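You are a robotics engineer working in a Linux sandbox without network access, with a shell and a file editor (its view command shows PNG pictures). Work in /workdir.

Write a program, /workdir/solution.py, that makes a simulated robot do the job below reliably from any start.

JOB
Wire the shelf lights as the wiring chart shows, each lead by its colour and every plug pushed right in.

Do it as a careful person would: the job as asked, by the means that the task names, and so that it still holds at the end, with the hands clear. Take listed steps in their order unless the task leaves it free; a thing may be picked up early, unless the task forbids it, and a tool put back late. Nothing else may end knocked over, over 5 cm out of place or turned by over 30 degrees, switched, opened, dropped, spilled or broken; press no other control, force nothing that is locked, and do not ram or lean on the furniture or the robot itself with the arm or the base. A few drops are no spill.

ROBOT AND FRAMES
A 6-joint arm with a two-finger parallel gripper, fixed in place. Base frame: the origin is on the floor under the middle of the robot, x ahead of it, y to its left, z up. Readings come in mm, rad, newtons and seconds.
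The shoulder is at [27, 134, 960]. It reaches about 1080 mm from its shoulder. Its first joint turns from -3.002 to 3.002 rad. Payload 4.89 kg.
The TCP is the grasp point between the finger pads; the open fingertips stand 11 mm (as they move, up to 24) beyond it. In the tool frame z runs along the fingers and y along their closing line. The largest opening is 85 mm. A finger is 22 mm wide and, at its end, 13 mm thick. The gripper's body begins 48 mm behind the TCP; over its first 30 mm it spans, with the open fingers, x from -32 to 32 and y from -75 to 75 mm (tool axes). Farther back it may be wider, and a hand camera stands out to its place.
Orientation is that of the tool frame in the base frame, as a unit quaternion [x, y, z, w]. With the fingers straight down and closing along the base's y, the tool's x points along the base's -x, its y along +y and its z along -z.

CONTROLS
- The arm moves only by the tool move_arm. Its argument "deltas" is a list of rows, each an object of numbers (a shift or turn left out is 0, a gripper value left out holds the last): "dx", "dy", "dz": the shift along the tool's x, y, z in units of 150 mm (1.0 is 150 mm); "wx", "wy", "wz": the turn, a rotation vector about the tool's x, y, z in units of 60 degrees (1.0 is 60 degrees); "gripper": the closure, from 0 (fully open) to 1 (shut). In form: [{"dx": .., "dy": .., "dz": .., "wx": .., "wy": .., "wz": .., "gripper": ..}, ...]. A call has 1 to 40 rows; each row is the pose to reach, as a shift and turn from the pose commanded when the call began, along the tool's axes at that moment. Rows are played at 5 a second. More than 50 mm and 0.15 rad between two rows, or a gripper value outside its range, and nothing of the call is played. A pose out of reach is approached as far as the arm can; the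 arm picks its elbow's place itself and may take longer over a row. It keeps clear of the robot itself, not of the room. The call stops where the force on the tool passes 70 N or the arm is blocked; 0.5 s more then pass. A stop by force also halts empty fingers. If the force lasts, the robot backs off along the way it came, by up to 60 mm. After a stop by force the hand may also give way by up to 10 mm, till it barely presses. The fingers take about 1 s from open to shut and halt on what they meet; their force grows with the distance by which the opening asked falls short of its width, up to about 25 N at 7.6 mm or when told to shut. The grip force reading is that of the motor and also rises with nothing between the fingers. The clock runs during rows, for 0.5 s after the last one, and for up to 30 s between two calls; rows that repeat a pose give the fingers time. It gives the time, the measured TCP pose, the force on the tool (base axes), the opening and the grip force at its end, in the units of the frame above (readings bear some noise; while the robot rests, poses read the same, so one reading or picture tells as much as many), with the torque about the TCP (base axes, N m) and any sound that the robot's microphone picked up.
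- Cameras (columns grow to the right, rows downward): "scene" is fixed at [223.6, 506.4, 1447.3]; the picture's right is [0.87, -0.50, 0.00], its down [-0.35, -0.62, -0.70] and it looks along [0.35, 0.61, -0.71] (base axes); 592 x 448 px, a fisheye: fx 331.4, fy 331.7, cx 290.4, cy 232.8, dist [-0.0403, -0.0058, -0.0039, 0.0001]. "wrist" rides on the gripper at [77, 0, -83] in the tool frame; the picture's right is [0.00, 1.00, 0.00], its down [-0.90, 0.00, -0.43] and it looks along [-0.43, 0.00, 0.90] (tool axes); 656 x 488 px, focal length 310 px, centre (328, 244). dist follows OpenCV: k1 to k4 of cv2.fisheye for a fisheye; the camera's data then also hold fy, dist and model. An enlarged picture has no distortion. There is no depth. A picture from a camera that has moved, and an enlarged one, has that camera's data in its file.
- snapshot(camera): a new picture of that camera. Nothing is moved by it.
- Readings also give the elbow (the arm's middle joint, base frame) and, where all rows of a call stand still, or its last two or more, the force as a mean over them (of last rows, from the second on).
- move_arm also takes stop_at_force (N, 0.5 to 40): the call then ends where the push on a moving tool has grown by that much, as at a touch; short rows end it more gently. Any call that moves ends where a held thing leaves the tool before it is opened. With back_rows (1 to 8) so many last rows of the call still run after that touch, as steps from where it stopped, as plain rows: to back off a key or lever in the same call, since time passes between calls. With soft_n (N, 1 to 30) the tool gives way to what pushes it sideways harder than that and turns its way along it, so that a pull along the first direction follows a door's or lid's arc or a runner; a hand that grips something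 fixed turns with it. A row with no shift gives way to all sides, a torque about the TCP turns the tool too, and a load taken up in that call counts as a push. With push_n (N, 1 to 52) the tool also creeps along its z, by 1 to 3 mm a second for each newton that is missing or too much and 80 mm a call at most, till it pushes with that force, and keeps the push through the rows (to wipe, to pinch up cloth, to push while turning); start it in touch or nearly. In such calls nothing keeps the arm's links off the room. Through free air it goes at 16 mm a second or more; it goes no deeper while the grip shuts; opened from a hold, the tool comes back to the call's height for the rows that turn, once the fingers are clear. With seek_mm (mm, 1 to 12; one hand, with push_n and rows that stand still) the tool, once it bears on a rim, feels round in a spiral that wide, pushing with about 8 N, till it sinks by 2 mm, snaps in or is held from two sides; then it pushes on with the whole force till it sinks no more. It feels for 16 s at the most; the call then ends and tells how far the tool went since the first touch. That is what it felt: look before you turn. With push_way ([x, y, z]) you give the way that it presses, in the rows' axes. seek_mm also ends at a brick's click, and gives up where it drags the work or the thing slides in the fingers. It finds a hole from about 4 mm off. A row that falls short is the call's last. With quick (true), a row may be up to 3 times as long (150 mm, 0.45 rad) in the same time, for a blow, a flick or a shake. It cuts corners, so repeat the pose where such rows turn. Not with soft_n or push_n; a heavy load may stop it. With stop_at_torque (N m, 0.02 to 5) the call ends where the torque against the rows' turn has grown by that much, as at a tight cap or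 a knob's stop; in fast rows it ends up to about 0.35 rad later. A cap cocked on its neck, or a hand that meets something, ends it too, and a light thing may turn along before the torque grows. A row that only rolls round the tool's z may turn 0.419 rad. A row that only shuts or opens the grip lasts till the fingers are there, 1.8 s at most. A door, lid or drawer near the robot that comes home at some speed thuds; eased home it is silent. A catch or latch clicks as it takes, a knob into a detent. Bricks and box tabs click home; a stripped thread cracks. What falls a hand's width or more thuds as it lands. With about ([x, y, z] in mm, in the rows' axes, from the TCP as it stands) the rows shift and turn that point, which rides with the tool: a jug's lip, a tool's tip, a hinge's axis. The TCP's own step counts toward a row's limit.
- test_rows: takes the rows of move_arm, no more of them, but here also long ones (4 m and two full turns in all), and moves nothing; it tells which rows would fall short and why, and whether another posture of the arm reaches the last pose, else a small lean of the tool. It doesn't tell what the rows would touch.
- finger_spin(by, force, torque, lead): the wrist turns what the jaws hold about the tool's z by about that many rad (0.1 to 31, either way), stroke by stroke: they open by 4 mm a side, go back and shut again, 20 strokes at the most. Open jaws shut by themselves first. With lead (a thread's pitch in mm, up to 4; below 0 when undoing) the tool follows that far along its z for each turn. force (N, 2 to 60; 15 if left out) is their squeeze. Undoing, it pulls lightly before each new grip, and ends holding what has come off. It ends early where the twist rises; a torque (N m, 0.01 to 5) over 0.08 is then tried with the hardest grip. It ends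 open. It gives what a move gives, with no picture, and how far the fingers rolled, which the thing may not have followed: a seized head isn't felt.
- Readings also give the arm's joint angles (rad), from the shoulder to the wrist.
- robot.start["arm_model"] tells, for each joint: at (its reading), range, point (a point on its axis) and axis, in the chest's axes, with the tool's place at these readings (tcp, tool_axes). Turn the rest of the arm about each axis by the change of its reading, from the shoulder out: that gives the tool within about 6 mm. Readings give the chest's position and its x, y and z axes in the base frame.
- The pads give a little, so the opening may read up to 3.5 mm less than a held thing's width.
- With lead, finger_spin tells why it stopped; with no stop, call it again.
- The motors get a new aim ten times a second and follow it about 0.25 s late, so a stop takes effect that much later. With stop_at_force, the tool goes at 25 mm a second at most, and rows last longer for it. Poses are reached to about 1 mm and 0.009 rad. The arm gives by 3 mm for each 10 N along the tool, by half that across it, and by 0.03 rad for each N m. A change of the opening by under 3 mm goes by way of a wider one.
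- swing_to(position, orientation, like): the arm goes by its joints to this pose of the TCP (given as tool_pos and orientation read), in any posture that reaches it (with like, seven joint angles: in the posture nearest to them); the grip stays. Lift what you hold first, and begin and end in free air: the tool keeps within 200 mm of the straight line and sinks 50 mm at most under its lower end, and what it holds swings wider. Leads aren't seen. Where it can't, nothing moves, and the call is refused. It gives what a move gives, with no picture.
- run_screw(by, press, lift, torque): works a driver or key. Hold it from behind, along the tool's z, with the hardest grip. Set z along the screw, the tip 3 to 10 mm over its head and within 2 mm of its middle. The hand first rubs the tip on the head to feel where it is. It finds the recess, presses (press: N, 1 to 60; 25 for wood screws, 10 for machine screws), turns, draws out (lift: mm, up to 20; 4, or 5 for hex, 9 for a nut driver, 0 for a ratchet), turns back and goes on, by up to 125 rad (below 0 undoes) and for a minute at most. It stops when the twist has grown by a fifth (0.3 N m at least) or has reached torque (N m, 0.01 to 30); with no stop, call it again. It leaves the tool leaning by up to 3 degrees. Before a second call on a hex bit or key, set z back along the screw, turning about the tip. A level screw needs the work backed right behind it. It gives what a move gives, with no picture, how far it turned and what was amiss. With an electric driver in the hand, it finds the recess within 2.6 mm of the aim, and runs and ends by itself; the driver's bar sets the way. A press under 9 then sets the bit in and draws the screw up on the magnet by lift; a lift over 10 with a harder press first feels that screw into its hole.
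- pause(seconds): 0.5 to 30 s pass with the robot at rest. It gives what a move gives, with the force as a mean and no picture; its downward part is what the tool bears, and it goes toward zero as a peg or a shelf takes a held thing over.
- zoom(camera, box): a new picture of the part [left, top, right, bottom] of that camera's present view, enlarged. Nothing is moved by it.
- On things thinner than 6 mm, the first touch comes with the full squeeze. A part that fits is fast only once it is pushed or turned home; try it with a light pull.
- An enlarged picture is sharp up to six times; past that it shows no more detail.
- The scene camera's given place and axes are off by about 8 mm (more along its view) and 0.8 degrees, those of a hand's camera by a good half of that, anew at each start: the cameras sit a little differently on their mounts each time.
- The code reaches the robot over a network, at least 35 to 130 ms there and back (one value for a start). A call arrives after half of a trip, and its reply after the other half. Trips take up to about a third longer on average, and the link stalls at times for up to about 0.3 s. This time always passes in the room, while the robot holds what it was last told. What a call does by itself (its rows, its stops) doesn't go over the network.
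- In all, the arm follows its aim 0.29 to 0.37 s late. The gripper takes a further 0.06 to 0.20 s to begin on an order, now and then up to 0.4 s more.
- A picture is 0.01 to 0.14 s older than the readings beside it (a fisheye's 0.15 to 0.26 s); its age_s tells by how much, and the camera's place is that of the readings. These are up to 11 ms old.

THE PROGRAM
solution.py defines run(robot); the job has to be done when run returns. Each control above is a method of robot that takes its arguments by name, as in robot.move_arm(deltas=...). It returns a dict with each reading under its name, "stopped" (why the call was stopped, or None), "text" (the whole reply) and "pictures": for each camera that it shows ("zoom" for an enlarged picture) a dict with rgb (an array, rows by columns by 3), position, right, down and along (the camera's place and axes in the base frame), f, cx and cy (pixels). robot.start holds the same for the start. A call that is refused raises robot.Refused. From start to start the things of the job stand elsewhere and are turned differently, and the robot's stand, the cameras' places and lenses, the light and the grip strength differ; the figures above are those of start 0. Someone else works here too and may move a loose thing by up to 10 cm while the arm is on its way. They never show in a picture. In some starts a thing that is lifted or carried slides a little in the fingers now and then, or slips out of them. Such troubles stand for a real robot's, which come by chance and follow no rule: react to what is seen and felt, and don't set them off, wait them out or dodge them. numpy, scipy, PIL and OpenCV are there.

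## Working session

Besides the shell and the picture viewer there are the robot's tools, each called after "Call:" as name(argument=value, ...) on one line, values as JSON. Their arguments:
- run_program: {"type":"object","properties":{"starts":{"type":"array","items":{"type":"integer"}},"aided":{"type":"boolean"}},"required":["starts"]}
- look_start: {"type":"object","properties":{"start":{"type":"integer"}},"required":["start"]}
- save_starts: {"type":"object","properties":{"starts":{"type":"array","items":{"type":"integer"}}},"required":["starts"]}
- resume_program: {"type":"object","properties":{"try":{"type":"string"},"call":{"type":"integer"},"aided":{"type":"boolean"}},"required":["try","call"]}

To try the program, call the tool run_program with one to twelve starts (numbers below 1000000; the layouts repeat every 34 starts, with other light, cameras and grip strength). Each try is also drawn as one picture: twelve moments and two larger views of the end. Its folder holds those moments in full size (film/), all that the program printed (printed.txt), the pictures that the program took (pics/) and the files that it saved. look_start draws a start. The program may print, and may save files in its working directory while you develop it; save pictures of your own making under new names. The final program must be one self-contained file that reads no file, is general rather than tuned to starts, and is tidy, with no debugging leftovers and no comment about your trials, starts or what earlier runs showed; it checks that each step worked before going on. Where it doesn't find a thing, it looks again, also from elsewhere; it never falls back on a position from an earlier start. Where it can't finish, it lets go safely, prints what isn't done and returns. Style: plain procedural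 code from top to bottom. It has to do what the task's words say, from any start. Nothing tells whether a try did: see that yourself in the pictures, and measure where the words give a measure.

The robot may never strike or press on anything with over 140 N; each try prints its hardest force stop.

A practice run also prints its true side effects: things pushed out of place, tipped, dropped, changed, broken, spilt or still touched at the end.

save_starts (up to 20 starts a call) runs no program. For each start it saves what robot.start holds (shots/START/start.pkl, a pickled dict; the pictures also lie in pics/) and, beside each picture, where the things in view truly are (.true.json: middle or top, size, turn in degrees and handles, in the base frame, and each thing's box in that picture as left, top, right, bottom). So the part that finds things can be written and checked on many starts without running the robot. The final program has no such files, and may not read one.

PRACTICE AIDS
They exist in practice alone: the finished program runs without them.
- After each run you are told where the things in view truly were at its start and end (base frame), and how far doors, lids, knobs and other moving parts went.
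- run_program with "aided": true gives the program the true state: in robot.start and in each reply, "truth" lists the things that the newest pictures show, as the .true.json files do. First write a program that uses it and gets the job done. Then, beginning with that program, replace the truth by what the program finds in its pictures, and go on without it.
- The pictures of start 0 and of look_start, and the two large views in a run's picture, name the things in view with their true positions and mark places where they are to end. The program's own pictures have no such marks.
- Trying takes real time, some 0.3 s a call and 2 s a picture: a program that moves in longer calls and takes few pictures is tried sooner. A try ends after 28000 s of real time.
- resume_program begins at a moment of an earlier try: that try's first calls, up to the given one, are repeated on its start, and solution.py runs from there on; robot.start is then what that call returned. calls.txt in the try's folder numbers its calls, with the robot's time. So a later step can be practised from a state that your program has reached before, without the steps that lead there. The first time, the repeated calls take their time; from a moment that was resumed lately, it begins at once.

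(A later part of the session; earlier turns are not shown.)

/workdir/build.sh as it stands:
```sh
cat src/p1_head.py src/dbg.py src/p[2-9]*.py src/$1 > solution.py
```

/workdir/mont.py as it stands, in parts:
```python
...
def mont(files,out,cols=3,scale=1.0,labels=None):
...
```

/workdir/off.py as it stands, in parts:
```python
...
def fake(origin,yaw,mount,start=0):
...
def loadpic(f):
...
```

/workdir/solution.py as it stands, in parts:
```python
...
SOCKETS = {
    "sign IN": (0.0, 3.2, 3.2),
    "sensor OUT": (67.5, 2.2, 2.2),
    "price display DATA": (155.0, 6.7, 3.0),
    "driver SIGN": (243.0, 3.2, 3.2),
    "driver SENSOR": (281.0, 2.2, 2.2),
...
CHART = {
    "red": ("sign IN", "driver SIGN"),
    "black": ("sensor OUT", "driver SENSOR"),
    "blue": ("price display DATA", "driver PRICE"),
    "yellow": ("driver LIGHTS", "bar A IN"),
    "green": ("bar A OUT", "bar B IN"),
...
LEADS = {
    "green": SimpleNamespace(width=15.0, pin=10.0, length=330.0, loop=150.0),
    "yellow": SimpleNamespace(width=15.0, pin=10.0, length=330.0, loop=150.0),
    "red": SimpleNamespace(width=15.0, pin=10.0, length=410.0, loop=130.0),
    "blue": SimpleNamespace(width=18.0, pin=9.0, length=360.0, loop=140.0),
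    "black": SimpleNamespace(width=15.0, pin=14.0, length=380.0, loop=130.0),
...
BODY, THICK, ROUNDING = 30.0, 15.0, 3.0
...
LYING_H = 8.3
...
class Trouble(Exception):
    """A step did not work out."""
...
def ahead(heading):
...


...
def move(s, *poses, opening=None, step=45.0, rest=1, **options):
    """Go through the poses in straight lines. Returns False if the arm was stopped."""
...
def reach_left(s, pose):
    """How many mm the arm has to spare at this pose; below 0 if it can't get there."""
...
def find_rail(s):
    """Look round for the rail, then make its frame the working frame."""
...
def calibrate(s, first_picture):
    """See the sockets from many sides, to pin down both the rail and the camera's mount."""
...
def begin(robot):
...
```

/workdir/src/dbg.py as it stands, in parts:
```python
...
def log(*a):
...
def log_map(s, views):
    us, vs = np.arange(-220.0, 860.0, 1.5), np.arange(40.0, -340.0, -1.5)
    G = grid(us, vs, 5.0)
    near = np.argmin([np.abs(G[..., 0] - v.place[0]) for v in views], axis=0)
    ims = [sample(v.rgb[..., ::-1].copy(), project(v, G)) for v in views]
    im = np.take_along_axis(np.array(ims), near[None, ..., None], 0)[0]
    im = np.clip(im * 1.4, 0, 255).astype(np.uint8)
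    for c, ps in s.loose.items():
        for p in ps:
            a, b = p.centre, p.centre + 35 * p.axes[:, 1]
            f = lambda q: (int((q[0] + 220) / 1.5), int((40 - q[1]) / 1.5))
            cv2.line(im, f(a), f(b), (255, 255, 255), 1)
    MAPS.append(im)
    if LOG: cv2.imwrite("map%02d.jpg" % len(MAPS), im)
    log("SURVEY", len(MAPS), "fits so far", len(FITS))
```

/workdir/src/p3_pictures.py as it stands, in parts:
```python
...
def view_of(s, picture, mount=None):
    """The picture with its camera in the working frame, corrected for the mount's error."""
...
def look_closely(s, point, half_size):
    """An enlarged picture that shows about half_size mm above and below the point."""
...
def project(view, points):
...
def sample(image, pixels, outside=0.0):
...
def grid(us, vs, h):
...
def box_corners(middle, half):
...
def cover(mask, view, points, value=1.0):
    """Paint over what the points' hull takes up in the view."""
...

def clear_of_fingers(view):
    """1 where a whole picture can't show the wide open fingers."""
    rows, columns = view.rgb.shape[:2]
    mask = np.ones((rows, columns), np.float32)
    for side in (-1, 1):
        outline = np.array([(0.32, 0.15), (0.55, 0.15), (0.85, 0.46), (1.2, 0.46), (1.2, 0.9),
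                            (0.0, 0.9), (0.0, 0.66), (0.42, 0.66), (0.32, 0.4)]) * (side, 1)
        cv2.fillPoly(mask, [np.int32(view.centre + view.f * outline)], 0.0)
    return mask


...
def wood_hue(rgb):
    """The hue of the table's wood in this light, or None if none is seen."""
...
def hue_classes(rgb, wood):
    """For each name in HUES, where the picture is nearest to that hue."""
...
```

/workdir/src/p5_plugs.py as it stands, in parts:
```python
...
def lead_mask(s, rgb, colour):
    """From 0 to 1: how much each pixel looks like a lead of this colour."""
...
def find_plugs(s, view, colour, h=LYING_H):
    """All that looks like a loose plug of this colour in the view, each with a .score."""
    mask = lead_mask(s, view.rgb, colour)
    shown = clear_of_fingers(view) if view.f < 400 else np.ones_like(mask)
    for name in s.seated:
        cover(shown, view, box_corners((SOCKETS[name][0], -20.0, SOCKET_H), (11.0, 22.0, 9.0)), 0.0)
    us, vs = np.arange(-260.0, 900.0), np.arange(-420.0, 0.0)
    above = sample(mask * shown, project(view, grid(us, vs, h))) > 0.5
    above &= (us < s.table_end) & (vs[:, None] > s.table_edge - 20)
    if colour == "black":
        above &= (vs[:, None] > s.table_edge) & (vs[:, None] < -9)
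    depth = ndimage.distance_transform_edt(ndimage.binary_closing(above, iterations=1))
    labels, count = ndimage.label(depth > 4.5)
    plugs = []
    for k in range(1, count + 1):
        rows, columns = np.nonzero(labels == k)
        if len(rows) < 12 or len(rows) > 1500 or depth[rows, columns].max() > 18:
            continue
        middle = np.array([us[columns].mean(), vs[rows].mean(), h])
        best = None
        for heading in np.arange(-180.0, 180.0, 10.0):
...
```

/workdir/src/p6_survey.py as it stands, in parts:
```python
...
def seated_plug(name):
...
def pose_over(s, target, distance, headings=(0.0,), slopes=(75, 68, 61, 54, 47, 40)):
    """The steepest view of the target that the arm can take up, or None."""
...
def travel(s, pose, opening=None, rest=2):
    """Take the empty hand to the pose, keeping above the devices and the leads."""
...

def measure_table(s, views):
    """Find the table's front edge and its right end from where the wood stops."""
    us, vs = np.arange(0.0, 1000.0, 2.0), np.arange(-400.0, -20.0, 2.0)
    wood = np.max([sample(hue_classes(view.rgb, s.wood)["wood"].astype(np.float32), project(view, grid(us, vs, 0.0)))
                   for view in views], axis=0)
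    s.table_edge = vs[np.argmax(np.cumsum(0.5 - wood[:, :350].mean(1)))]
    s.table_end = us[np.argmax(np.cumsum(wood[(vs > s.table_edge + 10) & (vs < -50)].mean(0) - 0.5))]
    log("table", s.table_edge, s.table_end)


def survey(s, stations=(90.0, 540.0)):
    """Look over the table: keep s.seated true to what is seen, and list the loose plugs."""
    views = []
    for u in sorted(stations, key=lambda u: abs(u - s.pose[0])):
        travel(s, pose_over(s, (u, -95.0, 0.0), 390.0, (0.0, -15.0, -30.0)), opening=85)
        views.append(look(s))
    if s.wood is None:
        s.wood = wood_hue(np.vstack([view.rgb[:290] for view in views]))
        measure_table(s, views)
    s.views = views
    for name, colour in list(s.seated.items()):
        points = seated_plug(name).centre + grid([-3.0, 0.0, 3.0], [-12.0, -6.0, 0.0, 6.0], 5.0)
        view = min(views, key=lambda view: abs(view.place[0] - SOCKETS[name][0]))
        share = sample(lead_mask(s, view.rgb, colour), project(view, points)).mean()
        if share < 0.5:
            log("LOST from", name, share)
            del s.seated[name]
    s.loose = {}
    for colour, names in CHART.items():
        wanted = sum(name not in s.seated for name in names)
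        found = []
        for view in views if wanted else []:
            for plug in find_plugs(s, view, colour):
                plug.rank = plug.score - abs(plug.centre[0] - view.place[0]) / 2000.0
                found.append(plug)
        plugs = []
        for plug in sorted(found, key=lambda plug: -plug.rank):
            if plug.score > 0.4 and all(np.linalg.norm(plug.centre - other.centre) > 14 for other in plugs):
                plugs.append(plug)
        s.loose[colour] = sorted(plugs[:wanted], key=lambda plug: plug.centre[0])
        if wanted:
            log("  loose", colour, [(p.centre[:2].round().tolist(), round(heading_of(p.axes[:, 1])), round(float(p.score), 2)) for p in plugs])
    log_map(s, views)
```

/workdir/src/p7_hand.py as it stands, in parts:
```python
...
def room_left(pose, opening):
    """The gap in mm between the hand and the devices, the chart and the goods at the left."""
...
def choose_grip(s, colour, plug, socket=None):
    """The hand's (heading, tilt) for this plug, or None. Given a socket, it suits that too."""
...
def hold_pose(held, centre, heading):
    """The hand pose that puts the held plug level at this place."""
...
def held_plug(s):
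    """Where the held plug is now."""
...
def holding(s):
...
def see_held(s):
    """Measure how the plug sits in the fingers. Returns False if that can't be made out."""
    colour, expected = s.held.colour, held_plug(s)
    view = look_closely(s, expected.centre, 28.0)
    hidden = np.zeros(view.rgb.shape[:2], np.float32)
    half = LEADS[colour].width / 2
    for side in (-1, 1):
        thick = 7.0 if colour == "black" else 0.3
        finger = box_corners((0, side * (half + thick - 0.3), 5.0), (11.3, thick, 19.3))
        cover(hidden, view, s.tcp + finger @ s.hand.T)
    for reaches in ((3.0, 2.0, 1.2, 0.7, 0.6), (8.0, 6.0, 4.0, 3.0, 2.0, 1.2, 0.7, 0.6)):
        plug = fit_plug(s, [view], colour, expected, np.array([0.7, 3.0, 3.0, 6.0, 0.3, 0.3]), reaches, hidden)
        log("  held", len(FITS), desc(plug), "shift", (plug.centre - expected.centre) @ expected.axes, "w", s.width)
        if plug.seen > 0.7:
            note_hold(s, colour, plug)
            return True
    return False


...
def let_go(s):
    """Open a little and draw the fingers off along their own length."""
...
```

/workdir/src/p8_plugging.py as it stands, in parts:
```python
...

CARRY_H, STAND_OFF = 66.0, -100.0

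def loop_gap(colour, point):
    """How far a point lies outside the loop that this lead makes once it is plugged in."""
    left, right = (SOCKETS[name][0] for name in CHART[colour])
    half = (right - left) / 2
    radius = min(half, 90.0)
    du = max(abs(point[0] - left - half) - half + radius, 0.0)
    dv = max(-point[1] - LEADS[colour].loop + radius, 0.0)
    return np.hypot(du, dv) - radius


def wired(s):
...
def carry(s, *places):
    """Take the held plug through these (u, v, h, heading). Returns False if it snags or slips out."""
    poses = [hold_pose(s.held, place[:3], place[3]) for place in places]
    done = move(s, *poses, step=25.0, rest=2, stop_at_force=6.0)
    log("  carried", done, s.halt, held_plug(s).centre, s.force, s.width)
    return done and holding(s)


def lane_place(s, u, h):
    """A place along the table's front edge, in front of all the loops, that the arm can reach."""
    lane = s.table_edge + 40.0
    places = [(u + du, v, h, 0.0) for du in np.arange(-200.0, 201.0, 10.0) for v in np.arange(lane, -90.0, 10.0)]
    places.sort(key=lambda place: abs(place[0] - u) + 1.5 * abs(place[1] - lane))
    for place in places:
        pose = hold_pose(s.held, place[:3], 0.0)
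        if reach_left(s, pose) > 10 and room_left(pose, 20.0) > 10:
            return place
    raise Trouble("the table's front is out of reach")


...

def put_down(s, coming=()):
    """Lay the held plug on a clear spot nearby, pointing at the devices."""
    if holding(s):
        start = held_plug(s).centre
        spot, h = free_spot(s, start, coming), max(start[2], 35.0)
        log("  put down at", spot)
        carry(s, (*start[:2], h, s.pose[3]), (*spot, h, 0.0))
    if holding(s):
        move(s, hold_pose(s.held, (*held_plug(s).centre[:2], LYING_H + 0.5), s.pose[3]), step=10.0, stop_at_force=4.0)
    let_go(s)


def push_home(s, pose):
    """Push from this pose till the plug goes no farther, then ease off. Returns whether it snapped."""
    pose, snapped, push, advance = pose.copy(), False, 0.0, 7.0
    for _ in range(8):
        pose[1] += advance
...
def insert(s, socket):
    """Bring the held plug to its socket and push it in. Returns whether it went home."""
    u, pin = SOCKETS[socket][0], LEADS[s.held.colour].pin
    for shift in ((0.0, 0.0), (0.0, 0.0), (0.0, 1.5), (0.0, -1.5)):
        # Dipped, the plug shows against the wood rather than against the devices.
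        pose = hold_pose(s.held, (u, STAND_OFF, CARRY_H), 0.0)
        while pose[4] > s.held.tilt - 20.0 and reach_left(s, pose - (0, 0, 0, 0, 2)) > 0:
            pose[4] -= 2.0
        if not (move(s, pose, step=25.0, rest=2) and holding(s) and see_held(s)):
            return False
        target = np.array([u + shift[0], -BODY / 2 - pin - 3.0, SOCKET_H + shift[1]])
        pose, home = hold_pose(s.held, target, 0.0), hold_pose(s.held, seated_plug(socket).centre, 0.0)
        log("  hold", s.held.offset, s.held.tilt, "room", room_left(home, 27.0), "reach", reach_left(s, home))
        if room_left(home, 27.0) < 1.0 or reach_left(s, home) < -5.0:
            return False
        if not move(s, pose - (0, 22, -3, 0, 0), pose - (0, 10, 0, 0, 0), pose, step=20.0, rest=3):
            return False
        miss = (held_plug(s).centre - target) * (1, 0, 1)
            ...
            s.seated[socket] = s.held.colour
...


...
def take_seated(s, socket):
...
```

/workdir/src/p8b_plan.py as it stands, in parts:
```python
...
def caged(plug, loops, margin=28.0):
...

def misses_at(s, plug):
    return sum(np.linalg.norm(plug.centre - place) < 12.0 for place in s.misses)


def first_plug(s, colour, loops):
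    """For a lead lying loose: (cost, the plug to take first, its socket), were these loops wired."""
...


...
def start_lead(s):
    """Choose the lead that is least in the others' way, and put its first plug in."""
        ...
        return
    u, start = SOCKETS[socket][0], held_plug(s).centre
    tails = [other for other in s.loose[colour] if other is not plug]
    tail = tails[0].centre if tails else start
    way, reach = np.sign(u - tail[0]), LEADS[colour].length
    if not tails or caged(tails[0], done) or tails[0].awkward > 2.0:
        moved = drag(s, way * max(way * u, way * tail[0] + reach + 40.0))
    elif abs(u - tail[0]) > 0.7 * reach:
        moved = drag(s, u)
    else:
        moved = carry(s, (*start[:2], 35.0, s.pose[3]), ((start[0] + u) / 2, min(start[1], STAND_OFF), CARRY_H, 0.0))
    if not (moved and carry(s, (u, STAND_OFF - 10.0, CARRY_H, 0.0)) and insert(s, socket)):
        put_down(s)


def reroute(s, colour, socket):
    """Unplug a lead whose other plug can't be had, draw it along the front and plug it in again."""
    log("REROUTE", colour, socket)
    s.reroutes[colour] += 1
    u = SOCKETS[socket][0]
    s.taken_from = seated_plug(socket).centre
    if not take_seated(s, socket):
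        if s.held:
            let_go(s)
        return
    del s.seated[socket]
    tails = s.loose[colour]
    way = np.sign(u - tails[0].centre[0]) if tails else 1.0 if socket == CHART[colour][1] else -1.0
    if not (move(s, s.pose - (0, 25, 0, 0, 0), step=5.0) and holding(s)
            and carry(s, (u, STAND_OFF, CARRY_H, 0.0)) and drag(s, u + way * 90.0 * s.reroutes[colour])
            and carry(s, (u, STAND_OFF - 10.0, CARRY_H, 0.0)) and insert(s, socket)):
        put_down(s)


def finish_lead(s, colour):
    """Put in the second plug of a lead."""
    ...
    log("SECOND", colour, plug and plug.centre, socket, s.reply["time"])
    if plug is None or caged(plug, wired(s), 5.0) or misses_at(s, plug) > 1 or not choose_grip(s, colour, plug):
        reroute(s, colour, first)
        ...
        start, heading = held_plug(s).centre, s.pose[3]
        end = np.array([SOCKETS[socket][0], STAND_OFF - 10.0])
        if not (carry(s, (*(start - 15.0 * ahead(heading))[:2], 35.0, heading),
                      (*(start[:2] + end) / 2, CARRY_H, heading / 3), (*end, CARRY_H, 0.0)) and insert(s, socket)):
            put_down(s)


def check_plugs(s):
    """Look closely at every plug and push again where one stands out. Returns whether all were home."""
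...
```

View /workdir/v/a.jpg

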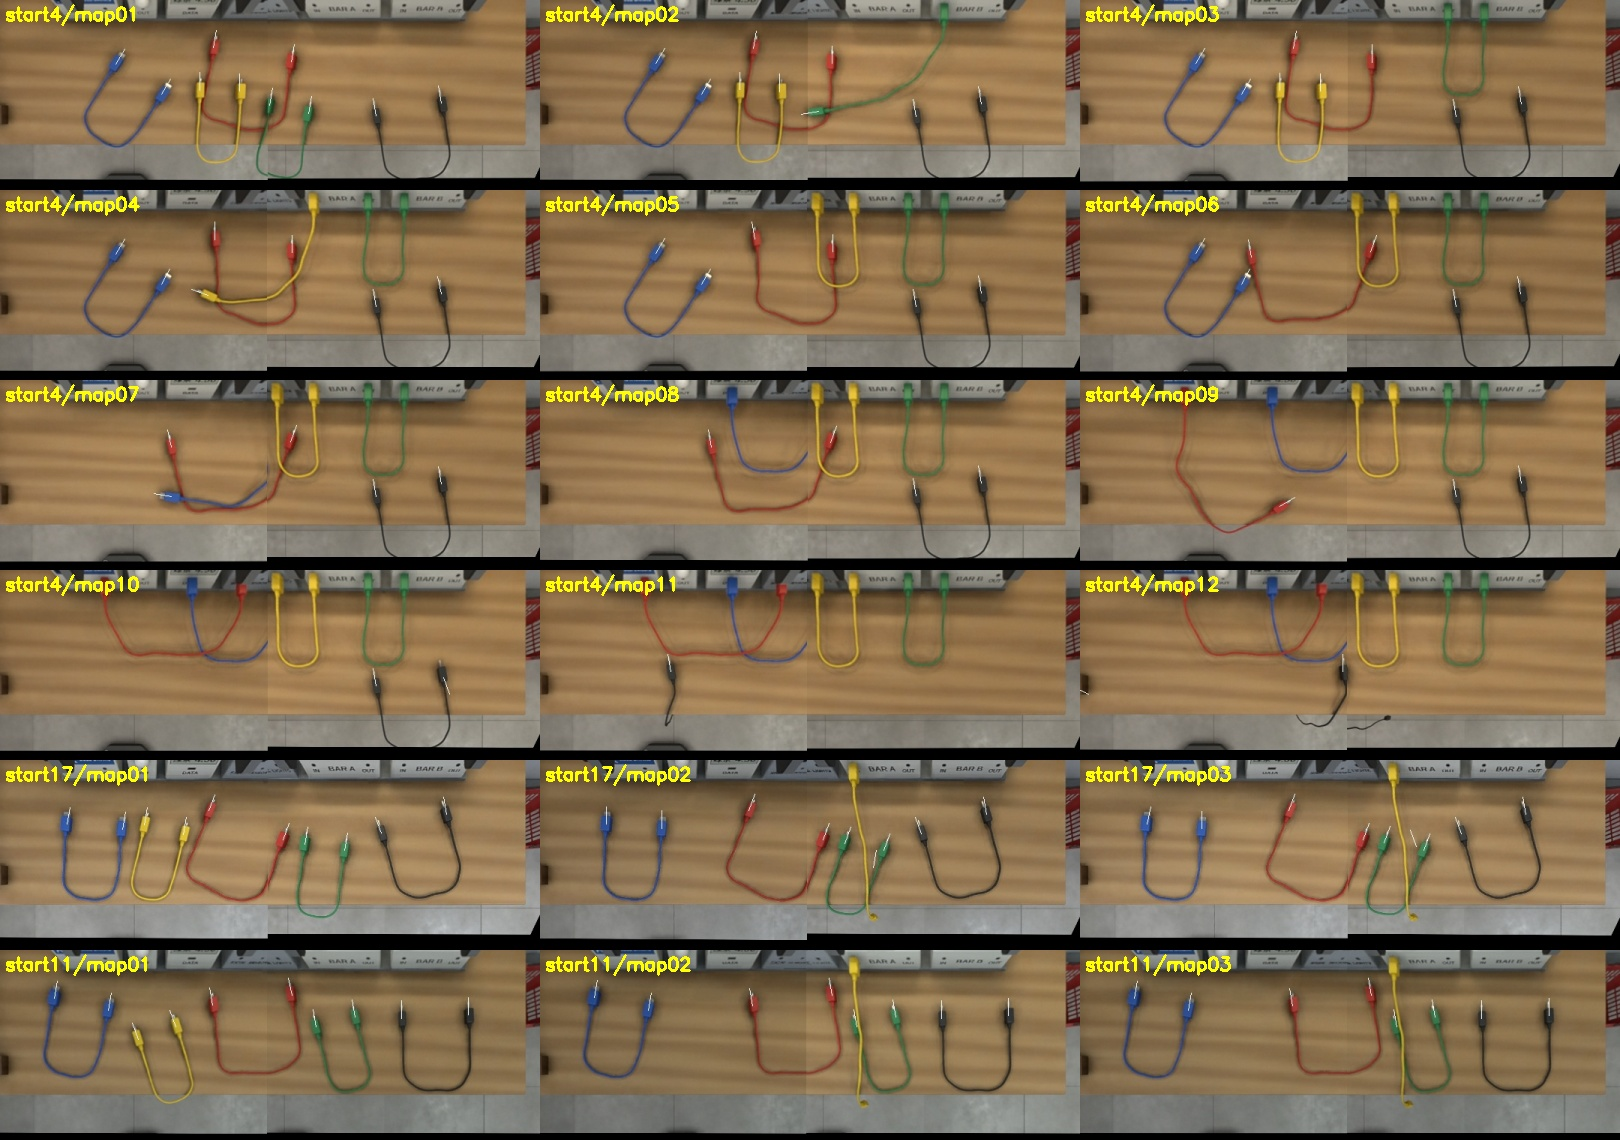

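```bash
cd /workdir && grep -E "held" runs/012_start4/log.txt | cut -c1-150 | sed -n 5,14p; python - <<'E'
from mont import mont
ks=[15,29,30,33,35,36]
mont(['runs/012_start4/fit%03d.jpg'%k for k in ks],'v/a.jpg',3,0.7,[str(k) for k in ks])
E
grep -n -B3 -A12 "ORDER ('red', 'blue'" runs/012_start4/log.txt | cut -c1-170 | head -24
```

```text
  held 17 c=[ 320.09 -106.97   63.34] hd=0.3 pitch=-19.7 roll=-0.0 seen=0.96 err=0.05 sc=-1.00 shift [ 1.56 -0.02 -0.29] w 18.00
  held 20 c=[ 157.05 -106.71   62.09] hd=-0.1 pitch=-17.8 roll=-0.0 seen=0.99 err=0.06 sc=-1.00 shift [ 1.82  2.09 -0.88] w 17.80
  held 23 c=[   1.66 -104.16   59.01] hd=-0.1 pitch=-13.1 roll=-0.2 seen=1.00 err=0.08 sc=-1.00 shift [ 1.77  3.54 -2.83] w 15.20
  held 26 c=[ 244.86 -107.23   62.78] hd=-0.1 pitch=-19.0 roll=-0.1 seen=0.97 err=0.06 sc=-1.00 shift [ 1.56  0.75 -0.8 ] w 14.80
  held 29 c=[  68.77 -106.99   62.24] hd=0.2 pitch=-21.3 roll=0.2 seen=0.55 err=0.04 sc=-1.00 shift [ 1.38  1.28 -0.76] w 14.90
  held 30 c=[  68.77 -107.2    62.52] hd=0.2 pitch=-21.6 roll=0.2 seen=0.54 err=0.04 sc=-1.00 shift [ 1.38  0.99 -0.56] w 14.90
  held 33 c=[ 282.   -106.1    62.61] hd=0.1 pitch=-17.9 roll=0.0 seen=0.57 err=0.04 sc=-1.00 shift [ 1.67  0.8  -1.14] w 14.80
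  held 34 c=[ 281.92 -105.77   62.25] hd=0.1 pitch=-17.6 roll=0.0 seen=0.58 err=0.05 sc=-1.00 shift [ 1.6   1.23 -1.36] w 14.80
  held 37 c=[ 282.8  -106.91   61.77] hd=-0.3 pitch=-18.4 roll=-0.0 seen=0.58 err=0.07 sc=-1.00 shift [ 1.35 -0.01 -0.54] w 14.60
  held 38 c=[ 282.77 -106.82   61.65] hd=-0.3 pitch=-18.2 roll=-0.0 seen=0.67 err=0.06 sc=-1.00 shift [ 1.32  0.12 -0.62] w 14.60
```

View /workdir/v/a.jpg

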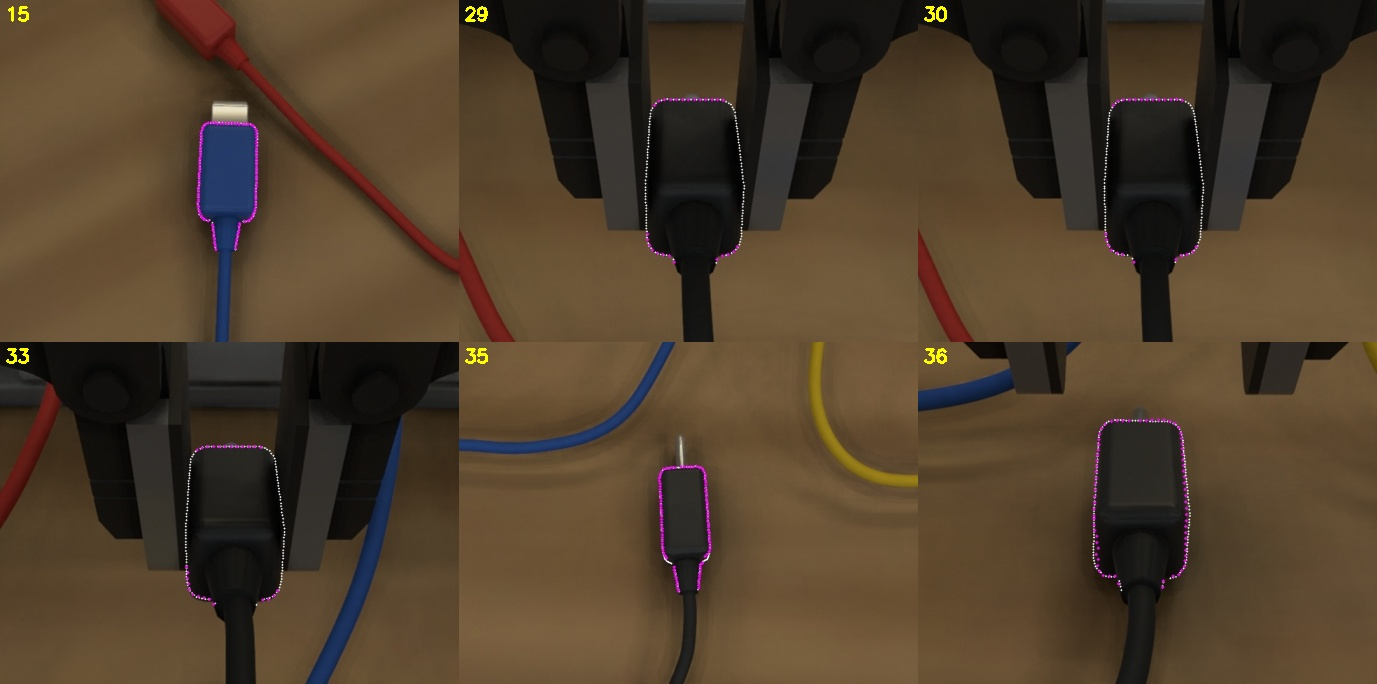

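```bash
cd /workdir && grep -E "^(ORDER|FIRST|STAGE|SECOND)|MISS|stopped|put down" runs/012_start4/log.txt | cut -c1-170 | head -22; for k in 17 11; do grep -E "^(ORDER|FIRST|STAGE)|MISS|stopped|put down" runs/012_start$k/log.txt | head -3; done; grep -h "loose" runs/012_start4/log.txt | sed -n 1,5p;  grep -h "loose black" runs/012_start4/log.txt | sed -n 9,13p; grep -h "loose yellow" runs/012_start17/log.txt | sed -n 1,3p
```

```text
ORDER ('green', 'yellow', 'blue', 'red', 'black') [0.0, 0.0, 0.0, 11.0, 0.0] 40.30
FIRST green [ 397.12 -187.11    8.3 ] bar B IN
SECOND green [ 336.8  -183.29    8.3 ] bar A OUT 92.90
ORDER ('yellow', 'blue', 'red', 'black') [0.0, 0.0, 11.0, 0.0] 140.90
FIRST yellow [ 260.59 -142.85    8.3 ] bar A IN
SECOND yellow [ 195.99 -170.45    8.3 ] driver LIGHTS 195.70
ORDER ('blue', 'red', 'black') [0.0, 11.0, 0.0] 240.90
STAGE red [210.07 -58.17   8.3 ]
  put down at (np.float64(120.0), np.float64(-95.0))
ORDER ('blue', 'red', 'black') [0.0, 1.0, 0.0] 270.40
FIRST blue [ 102.76 -148.42    8.3 ] driver PRICE
SECOND blue [ 122.86 -193.77    8.3 ] price display DATA 323.80
ORDER ('red', 'black') [1.0, 0.0] 366.40
FIRST red [122.26 -94.41   8.3 ] sign IN
SECOND red [ 179.38 -212.94    8.3 ] driver SIGN 424.40
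ORDER ('black',) [0.0] 468.00
FIRST black [ 532.35 -192.38    8.3 ] sensor OUT
  put down at (np.float64(40.0), np.float64(-160.0))
ORDER ('black',) [0.0] 524.10
FIRST black [  42.2 -162.5    8.3] driver SENSOR
  put down at (np.float64(305.0), np.float64(-165.0))
ORDER ('black',) [0.0] 584.60
ORDER ('yellow', 'red', 'blue', 'black', 'green') [0.0, 1.0, 2.3, 0.0, 1.0] 42.00
FIRST yellow [ 146.75 -109.12    8.3 ] bar A IN
  MISS None
ORDER ('yellow', 'red', 'blue', 'black', 'green') [0.0, 1.0, 10.0, 0.0, 1.0] 40.60
FIRST yellow [ 131.19 -113.36    8.3 ] bar A IN
  loose red [([207.0, -56.0], -10, 0.99), ([363.0, -84.0], -10, 0.97)]
  loose black [([532.0, -192.0], 10, 0.87), ([662.0, -166.0], 10, 0.62)]
  loose blue [([104.0, -148.0], -30, 0.9), ([12.0, -88.0], -30, 0.86)]
  loose yellow [([259.0, -143.0], 0, 0.94), ([179.0, -140.0], 0, 0.81)]
  loose green [([397.0, -187.0], -10, 0.94), ([319.0, -171.0], -10, 0.92)]
  loose black [([532.0, -193.0], 10, 0.82), ([662.0, -166.0], 10, 0.61)]
  loose black [([532.0, -192.0], 10, 0.86), ([667.0, -175.0], -160, 0.57)]
  loose black [([42.0, -162.0], 10, 0.82)]
  loose black [([306.0, -164.0], 0, 0.58), ([-236.0, -196.0], -110, 0.41)]
  loose black [([311.0, -164.0], 0, 0.57)]
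  loose yellow [([68.0, -90.0], -10, 0.93), ([147.0, -109.0], -10, 0.95)]
  loose yellow [([452.0, -141.0], 170, 0.51)]
  loose yellow [([452.0, -133.0], 20, 0.51)]
```

```bash
cd /workdir && cat > m2.py <<'E'
from off import *
import glob
def load(run):
    st=pickle.load(open(f'runs/{run}/state.pkl','rb'))
    s=fake(st['origin'],st['yaw'],st['mount'],int(run.split('start')[1]))
    vs=[view_of(s,loadpic(f)) for f in sorted(glob.glob(f'runs/{run}/pics/*_wrist.png'))[10:]]
    s.wood=wood_hue(np.vstack([v.rgb[:290] for v in vs[:2]])); s.table_end=834
    return s,vs
if __name__=='__main__':
    ims=[]
    for run,k,c in (('012_start4',0,'black'),('012_start17',1,'yellow')):
        s,vs=load(run)
        v=max(vs[2*k:2*k+2],key=lambda v:v.place[0])
        m=lead_mask(s,v.rgb,c)
        ims+=[cv2.rotate(np.clip(v.rgb[:340,:,::-1]*1.3,0,255).astype(np.uint8),cv2.ROTATE_180),cv2.rotate(cv2.cvtColor(np.uint8(m[:340]*255),cv2.COLOR_GRAY2BGR),cv2.ROTATE_180)]
        print(s.wood,v.place)
    mont(ims,'v/a.jpg',2,1.2)
E
python m2.py
```

```text
[ 0.23 -0.39] [ 538.65 -241.51  368.41]
[ 0.19 -0.33] [ 539.22 -236.16  360.99]
```

View /workdir/v/a.jpg

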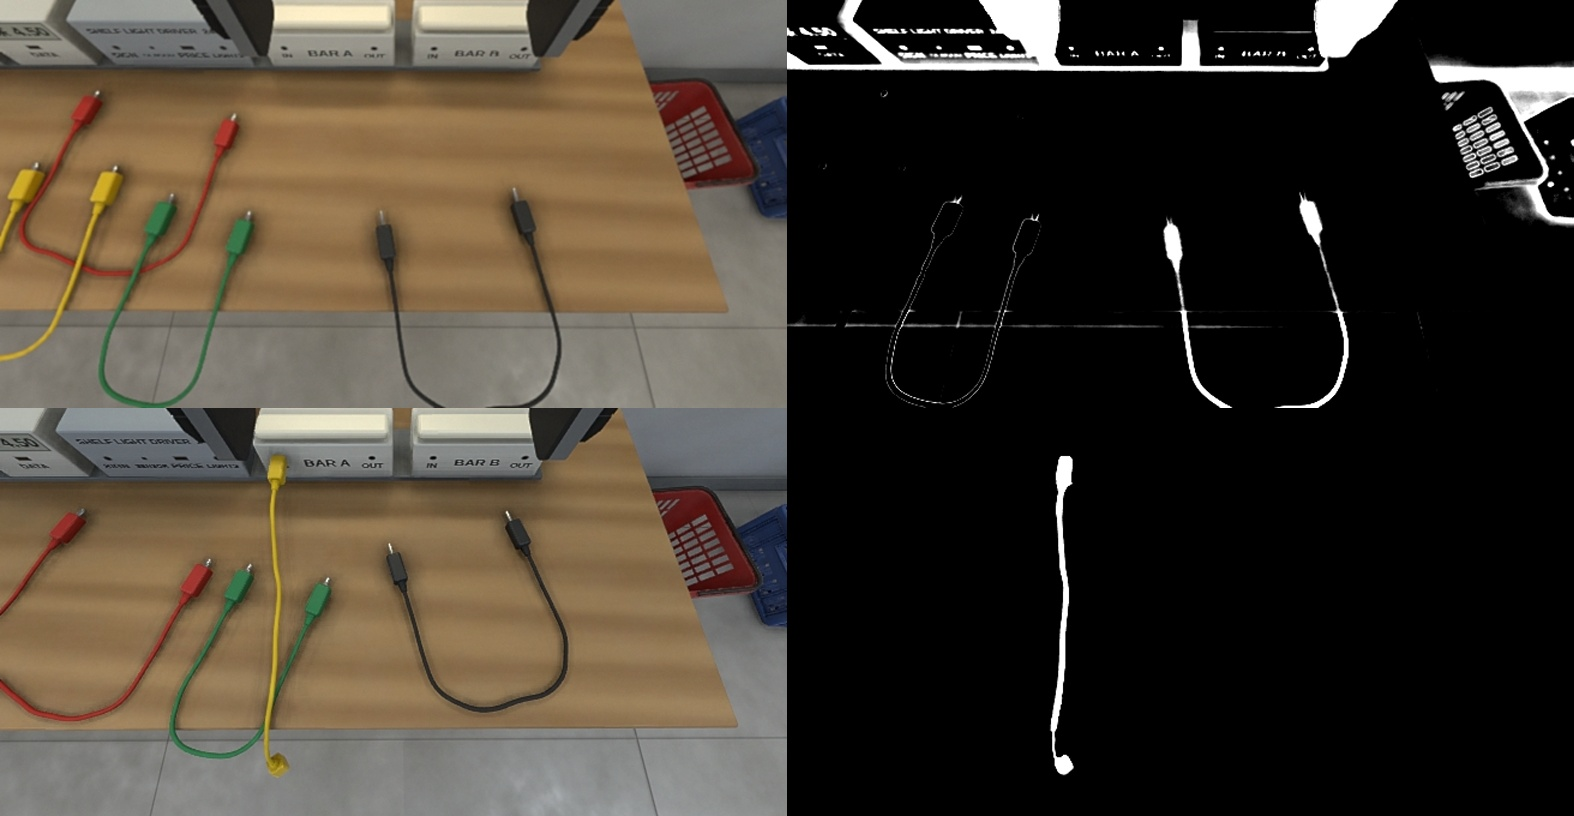

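```bash
cd /workdir && ls runs/012_start4/pics | sed -n 23,34p | tr '\n' ' '; for f in $(ls runs/012_start4/pics/*_zoom.json | sed -n '1p;3p') runs/012_start4/pics/028_wrist.json; do cat $f | tr -d '\n ' | cut -c1-420; echo; done; grep -n "zoom" runs/012_start4/calls.txt | head -3 | cut -c1-200
```

```text
026_wrist.json 026_wrist.png 028_wrist.json 028_wrist.png 031_zoom.json 031_zoom.png 033_zoom.json 033_zoom.png 043_zoom.json 043_zoom.png 056_wrist.json 056_wrist.png {"position":[474.4,506.6,952.7],"right":[-0.9841,0.1773,-0.0017],"down":[0.1661,0.9253,0.3409],"along":[0.062,0.3352,-0.9401],"f":951.5,"cx":334.1,"cy":337.5,"age_s":0.111}

{"position":[667.6,552.5,901.5],"right":[-1.0,0.0033,-0.0085],"down":[-0.0015,0.859,0.5121],"along":[0.009,0.5121,-0.859],"f":1163.5,"cx":341.1,"cy":45.3,"age_s":0.091}

{"position":[626.5,505.6,1102.5],"right":[-1.0,-0.0012,-0.0019],"down":[-0.0018,0.8934,0.4492],"along":[0.0012,0.4492,-0.8934],"f":310.4,"cx":328.0,"cy":244.0,"age_s":0.109}

25:25 48.0 s zoom
27:27 51.8 s zoom
34:34 73.4 s zoom
```

```bash
cd /workdir && python - <<'E'
def sub(p,a,b):
    t=open(p).read(); assert t.count(a)==1,(p,a,t.count(a)); open(p,'w').write(t.replace(a,b))
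def between(p,a,b,new):
    t=open(p).read(); i=t.index(a); j=t.index(b,i); open(p,'w').write(t[:i]+new+t[j:])
sub('src/p5_plugs.py',"clear_of_fingers(view) if view.f < 400 else np.ones_like(mask)","clear_of_fingers(view)")
sub('src/p3_pictures.py','"""1 where a whole picture can\'t show the wide open fingers."""','"""1 where the view can\'t show the wide open fingers."""')
sub('src/p5_plugs.py',"us, vs = np.arange(-260.0, 900.0), np.arange(-420.0, 0.0)","us, vs = np.arange(-200.0, s.table_end), np.arange(s.table_edge - 15.0, 0.0)")
sub('src/p5_plugs.py',"""    above &= (us < s.table_end) & (vs[:, None] > s.table_edge - 20)
""","")
sub('src/p5_plugs.py',"depth > 4.5","depth > 5.0")
sub('src/p7_hand.py',"""        thick = 7.0 if colour == "black" else 0.3
        finger = box_corners((0, side * (half + thick - 0.3), 5.0), (11.3, thick, 19.3))
        cover(hidden, view, s.tcp + finger @ s.hand.T)
""","""        finger = box_corners((0, side * (half + 5.0), 5.0), (11.5, 7.5, 19.5))
        cover(hidden, view, s.tcp + finger @ s.hand.T)
""")
sub('src/p7_hand.py',"if plug.seen > 0.7:","if plug.seen > 0.65:")
p='src/p6_survey.py'
between(p,"def measure_table","def survey",'''def nearest_view(s, u):
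    return min(s.views, key=lambda view: abs(view.middle - u))


def measure_table(s):
    """Find the table's front edge and its right end from where the wood stops."""
    us, vs = np.arange(0.0, 1000.0, 2.0), np.arange(-400.0, -20.0, 2.0)
    wood = np.max([sample(hue_classes(view.rgb, s.wood)["wood"].astype(np.float32), project(view, grid(us, vs, 0.0)))
                   for view in s.views], axis=0)
    s.table_edge = vs[np.argmax(np.cumsum(0.5 - wood[:, :350].mean(1)))]
    s.table_end = us[np.argmax(np.cumsum(wood[(vs > s.table_edge + 10) & (vs < -50)].mean(0) - 0.5))]
    log("table", s.table_edge, s.table_end)


def misses_at(s, plug):
    return sum(np.linalg.norm(plug.centre - place) < 12.0 for place in s.misses)


''')
between(p,"def survey","    for name, colour in list",'''def survey(s, stations=(0.0, 310.0, 620.0)):
    """Look over the table: keep s.seated true to what is seen, and list the loose plugs."""
    s.views = []
    for u in stations if s.pose[0] < np.mean(stations) else stations[::-1]:
        travel(s, pose_over(s, (u, -95.0, 0.0), 390.0, (0.0, -15.0, -30.0)), opening=85)
        s.views.append(look_closely(s, np.array([u, -115.0, 0.0]), 185.0))
        s.views[-1].middle = u
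    if s.wood is None:
        s.wood = wood_hue(np.vstack([view.rgb for view in s.views]))
        measure_table(s)
''')
sub(p,"view = min(views, key=lambda view: abs(view.place[0] - SOCKETS[name][0]))","view = nearest_view(s, SOCKETS[name][0])")
sub(p,"for view in views if wanted else []:","for view in s.views if wanted else []:")
sub(p,"""                plug.rank = plug.score - abs(plug.centre[0] - view.place[0]) / 2000.0
                found.append(plug)
""","""                aside = abs(plug.centre[0] - view.middle)
                plug.rank = plug.score - aside / 1000.0 - 0.1 * misses_at(s, plug)
                if plug.score > 0.5 and aside < 230.0:
                    found.append(plug)
""")
sub(p,"if plug.score > 0.4 and all(","if all(")
sub(p,"log_map(s, views)","log_map(s, s.views)")
sub('src/dbg.py',"G[..., 0] - v.place[0]","G[..., 0] - v.middle")
p='src/p8b_plan.py'
between(p,"def misses_at","def first_plug","")
p='src/p8_plugging.py'
sub(p,"CARRY_H, STAND_OFF = 66.0, -100.0","CARRY_H, DRAG_H, STAND_OFF = 66.0, 150.0, -105.0")
between(p,"def lane_place","def put_down",'''def within_reach(s, u, v, h, heading=0.0):
    """The place nearest to this one where the arm can hold the plug."""
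    shifts = [(du, dv) for du in np.arange(-400.0, 401.0, 10.0) for dv in np.arange(-60.0, 101.0, 10.0)
              if v + dv > min(v, s.table_edge + 60.0) - 1.0]
    for du, dv in sorted(shifts, key=lambda shift: np.hypot(shift[0], 2.0 * shift[1])):
        pose = hold_pose(s.held, (u + du, v + dv, h), heading)
        if reach_left(s, pose) > 0 and room_left(pose, 20.0) > 3:
            return u + du, v + dv, h, heading
    raise Trouble("the place is out of reach")


def crowding(s, coming=()):
    """A map (u, v, cost) of how hard the held lead's plugs would be to pick up at each place."""
    colour = s.held.colour
    us, vs = np.arange(-200.0, s.table_end, 5.0), np.arange(s.table_edge - 20.0, -10.0, 5.0)
    places = grid(us, vs, 3.0)
    cables = np.zeros(places.shape[:2], np.float32)
    for view in s.views:
        pixels = project(view, places)
        seen = np.max([sample(lead_mask(s, view.rgb, other), pixels) for other in CHART if other != colour], axis=0)
        cables = np.maximum(cables, seen * (np.abs(us - view.middle) < 200.0) * (places[..., 1] > s.table_edge))
    u, v = places[..., 0], places[..., 1]
    cost = 400.0 * cv2.blur(cables, (11, 11)) + 8.0 * np.maximum(0.0, np.max([s.table_edge + 55.0 - v, v + 90.0], axis=0))
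    for other in {*wired(s), *coming} - {colour}:
        cost += 5.0 * np.clip(38.0 - loop_gap(other, (u, v)), 0.0, 60.0)
    for other, plugs in s.loose.items():
        for plug in plugs if other != colour else []:
            cost += 8.0 * np.maximum(0.0, 55.0 - np.hypot(u - plug.centre[0], v - plug.centre[1]))
    return u.ravel(), v.ravel(), cost.ravel()


def trailing(tail, places, reach):
    """Where a plug ends up that is drawn along behind the hand."""
    tail = np.array(tail[:2])
    for start, end in zip(places, places[1:]):
        for point in np.linspace(start[:2], end[:2], 25):
            tail += (point - tail) * max(0.0, 1.0 - reach / max(np.linalg.norm(point - tail), 1.0))
    return tail


def drag(s, socket, tail):
    """Draw the lead along, its cable off the table, so that its other plug trails to a clear place."""
    start, u, length = held_plug(s).centre, SOCKETS[socket][0], LEADS[s.held.colour].length
    us, vs, costs = crowding(s)
    up, lane = within_reach(s, *start[:2], DRAG_H, s.pose[3]), s.table_edge + 68.0
    options = []
    for beyond in np.arange(-200.0, 201.0, 25.0):
        far = within_reach(s, u + beyond, lane, DRAG_H)
        places = [up, within_reach(s, up[0] + np.clip(far[0] - up[0], -100.0, 100.0), lane, DRAG_H), far]
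        end = trailing(tail, places, np.sqrt(length ** 2 - DRAG_H ** 2) - 25.0)
        end = trailing(end, [far, (u, -BODY / 2)], length - 35.0)
        slack = max(0.0, 0.6 * length - np.hypot(end[0] - u, end[1]))
        options.append((costs[np.argmin(np.hypot(us - end[0], vs - end[1]))] + 0.2 * abs(beyond) + 2.0 * slack, places, end))
    cost, places, end = min(options, key=lambda option: option[0])
    log("  drag", np.array(places).round().tolist(), "tail ->", end, cost)
    return carry(s, (*start[:2], max(start[2], 35.0), s.pose[3]), *places)


def hoist(s, socket, side):
    """Lift the whole lead, then lay its other plug down on that side (-1 or 1) of the socket."""
    start, u, length = held_plug(s).centre, SOCKETS[socket][0], LEADS[s.held.colour].length
    us, vs, costs = crowding(s)
    costs = costs + 2.0 * np.abs(np.hypot(us - u, vs) - 0.75 * length) + 150.0 * ((us - u) * side < 0)
    costs += 5.0 * np.maximum(0.0, np.abs(us - 300.0) - 350.0)
    spot = us[np.argmin(costs)], vs[np.argmin(costs)]
    way = np.sign(u - spot[0])
    log("  hoist", spot)
    return carry(s, (*start[:2], max(start[2], 35.0), s.pose[3]), within_reach(s, *start[:2], DRAG_H, s.pose[3]),
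                 within_reach(s, start[0], STAND_OFF, length + 15.0),
                 within_reach(s, spot[0], spot[1] + 35.0, length + 15.0),
                 within_reach(s, spot[0] + way * 0.3 * length, spot[1] + 25.0, 0.85 * length),
                 within_reach(s, spot[0] + way * 0.6 * length, spot[1] + 15.0, DRAG_H))


''')
between(p,"def put_down","    if holding(s):\n        move(",'''def put_down(s, coming=()):
    """Lay the held plug on a clear spot nearby, pointing at the devices."""
    if holding(s):
        start, h = held_plug(s).centre, max(held_plug(s).centre[2], 35.0)
        us, vs, costs = crowding(s, coming)
        costs = costs + np.hypot(us - start[0], vs - start[1])
        for plug in s.loose[s.held.colour]:
            if np.linalg.norm(plug.centre - s.taken_from) > 10.0:
                costs += 8.0 * np.maximum(0.0, 55.0 - np.hypot(us - plug.centre[0], vs - plug.centre[1]))
        for k in np.argsort(costs):
            pose = hold_pose(s.held, (us[k], vs[k], LYING_H), 0.0)
            if reach_left(s, pose) > 10 and room_left(pose, 30.0) > 5:
                log("  put down at", us[k], vs[k])
                carry(s, (*start[:2], h, s.pose[3]), (us[k], vs[k], h, 0.0))
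                break
''')
sub(p,"""    du = max(abs(point[0] - left - half) - half + radius, 0.0)
    dv = max(-point[1] - LEADS[colour].loop + radius, 0.0)
""","""    du = np.maximum(abs(point[0] - left - half) - half + radius, 0.0)
    dv = np.maximum(-point[1] - LEADS[colour].loop + radius, 0.0)
""")
p='src/p8b_plan.py'
between(p,"    u, start = SOCKETS[socket][0], held_plug(s).centre\n    tails","def reroute",'''    u, start = SOCKETS[socket][0], held_plug(s).centre
    tail = next((other for other in s.loose[colour] if other is not plug), None)
    if tail is None:
        moved = hoist(s, socket, 1 if socket == CHART[colour][0] else -1)
    elif caged(tail, done) or tail.awkward > 2.0 or np.hypot(u - tail.centre[0], tail.centre[1]) > 0.85 * LEADS[colour].length:
        moved = drag(s, socket, tail.centre)
    else:
        moved = carry(s, (*start[:2], 35.0, s.pose[3]), ((start[0] + u) / 2, STAND_OFF, CARRY_H, 0.0))
    if not (moved and insert(s, socket)):
        put_down(s)


''')
between(p,"def reroute","def finish_lead",'''def reroute(s, colour, socket):
    """Unplug a lead whose other plug can't be had, lay it out afresh and plug it in again."""
    log("REROUTE", colour, socket)
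    s.reroutes[colour] += 1
    s.taken_from = seated_plug(socket).centre
    if not take_seated(s, socket):
        if s.held:
            let_go(s)
        return
    del s.seated[socket]
    if not (move(s, s.pose - (0, 25, 0, 0, 0), step=5.0) and holding(s)
            and carry(s, (SOCKETS[socket][0], STAND_OFF, CARRY_H, 0.0))
            and hoist(s, socket, 1 if socket == CHART[colour][0] else -1) and insert(s, socket)):
        put_down(s)


''')
sub(p,"if plug is None or caged(plug, wired(s), 5.0) or misses_at(s, plug) > 1 or not choose_grip(s, colour, plug):",
"""if (plug is None or misses_at(s, plug) > 1 or not choose_grip(s, colour, plug)
            or (caged(plug, wired(s), 0.0) and not s.reroutes[colour])):""")
sub(p,"""        end = np.array([SOCKETS[socket][0], STAND_OFF - 10.0])
        if not (carry(s, (*(start - 15.0 * ahead(heading))[:2], 35.0, heading),
                      (*(start[:2] + end) / 2, CARRY_H, heading / 3), (*end, CARRY_H, 0.0)) and insert(s, socket)):""",
"""        halfway = (start[:2] + (SOCKETS[socket][0], STAND_OFF)) / 2
        if not (carry(s, (*(start - 15.0 * ahead(heading))[:2], 35.0, heading), (*halfway, CARRY_H, heading / 3))
                and insert(s, socket)):""")
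p='src/p8_plugging.py'
sub(p,"if not (move(s, pose, step=25.0, rest=2) and holding(s) and see_held(s)):","if not (move(s, pose, step=25.0, rest=2, stop_at_force=6.0) and holding(s) and see_held(s)):")
sub(p,"done = move(s, *poses, step=25.0, rest=2, stop_at_force=6.0)","done = move(s, *poses, step=25.0, rest=0, stop_at_force=6.0)")
E
cat > src/t2.py <<'E'
def run(robot):
    s = begin(robot)
    calibrate(s, find_rail(s))
    pickle.dump(dict(origin=s.origin,yaw=s.yaw,mount=s.mount),open('state.pkl','wb'))
    ok = False
    try:
        for _ in range(16):
            survey(s)
            begun = [colour for colour in s.seated.values() if colour not in wired(s)]
            if begun:
                finish_lead(s, begun[0])
            elif len(wired(s)) < len(CHART):
                start_lead(s)
            elif check_plugs(s):
                ok = True
                break
    except Trouble as e:
        log("TROUBLE", e)
        print("trouble", e)
    travel(s, pose_over(s, (300, -95.0, 0.0), 390.0), opening=85)
    print(len(s.seated), ok)
E
sh build.sh t2.py; python -c "import off"; python -m pyflakes solution.py 2>/dev/null | head
```

```text
(no output)
```

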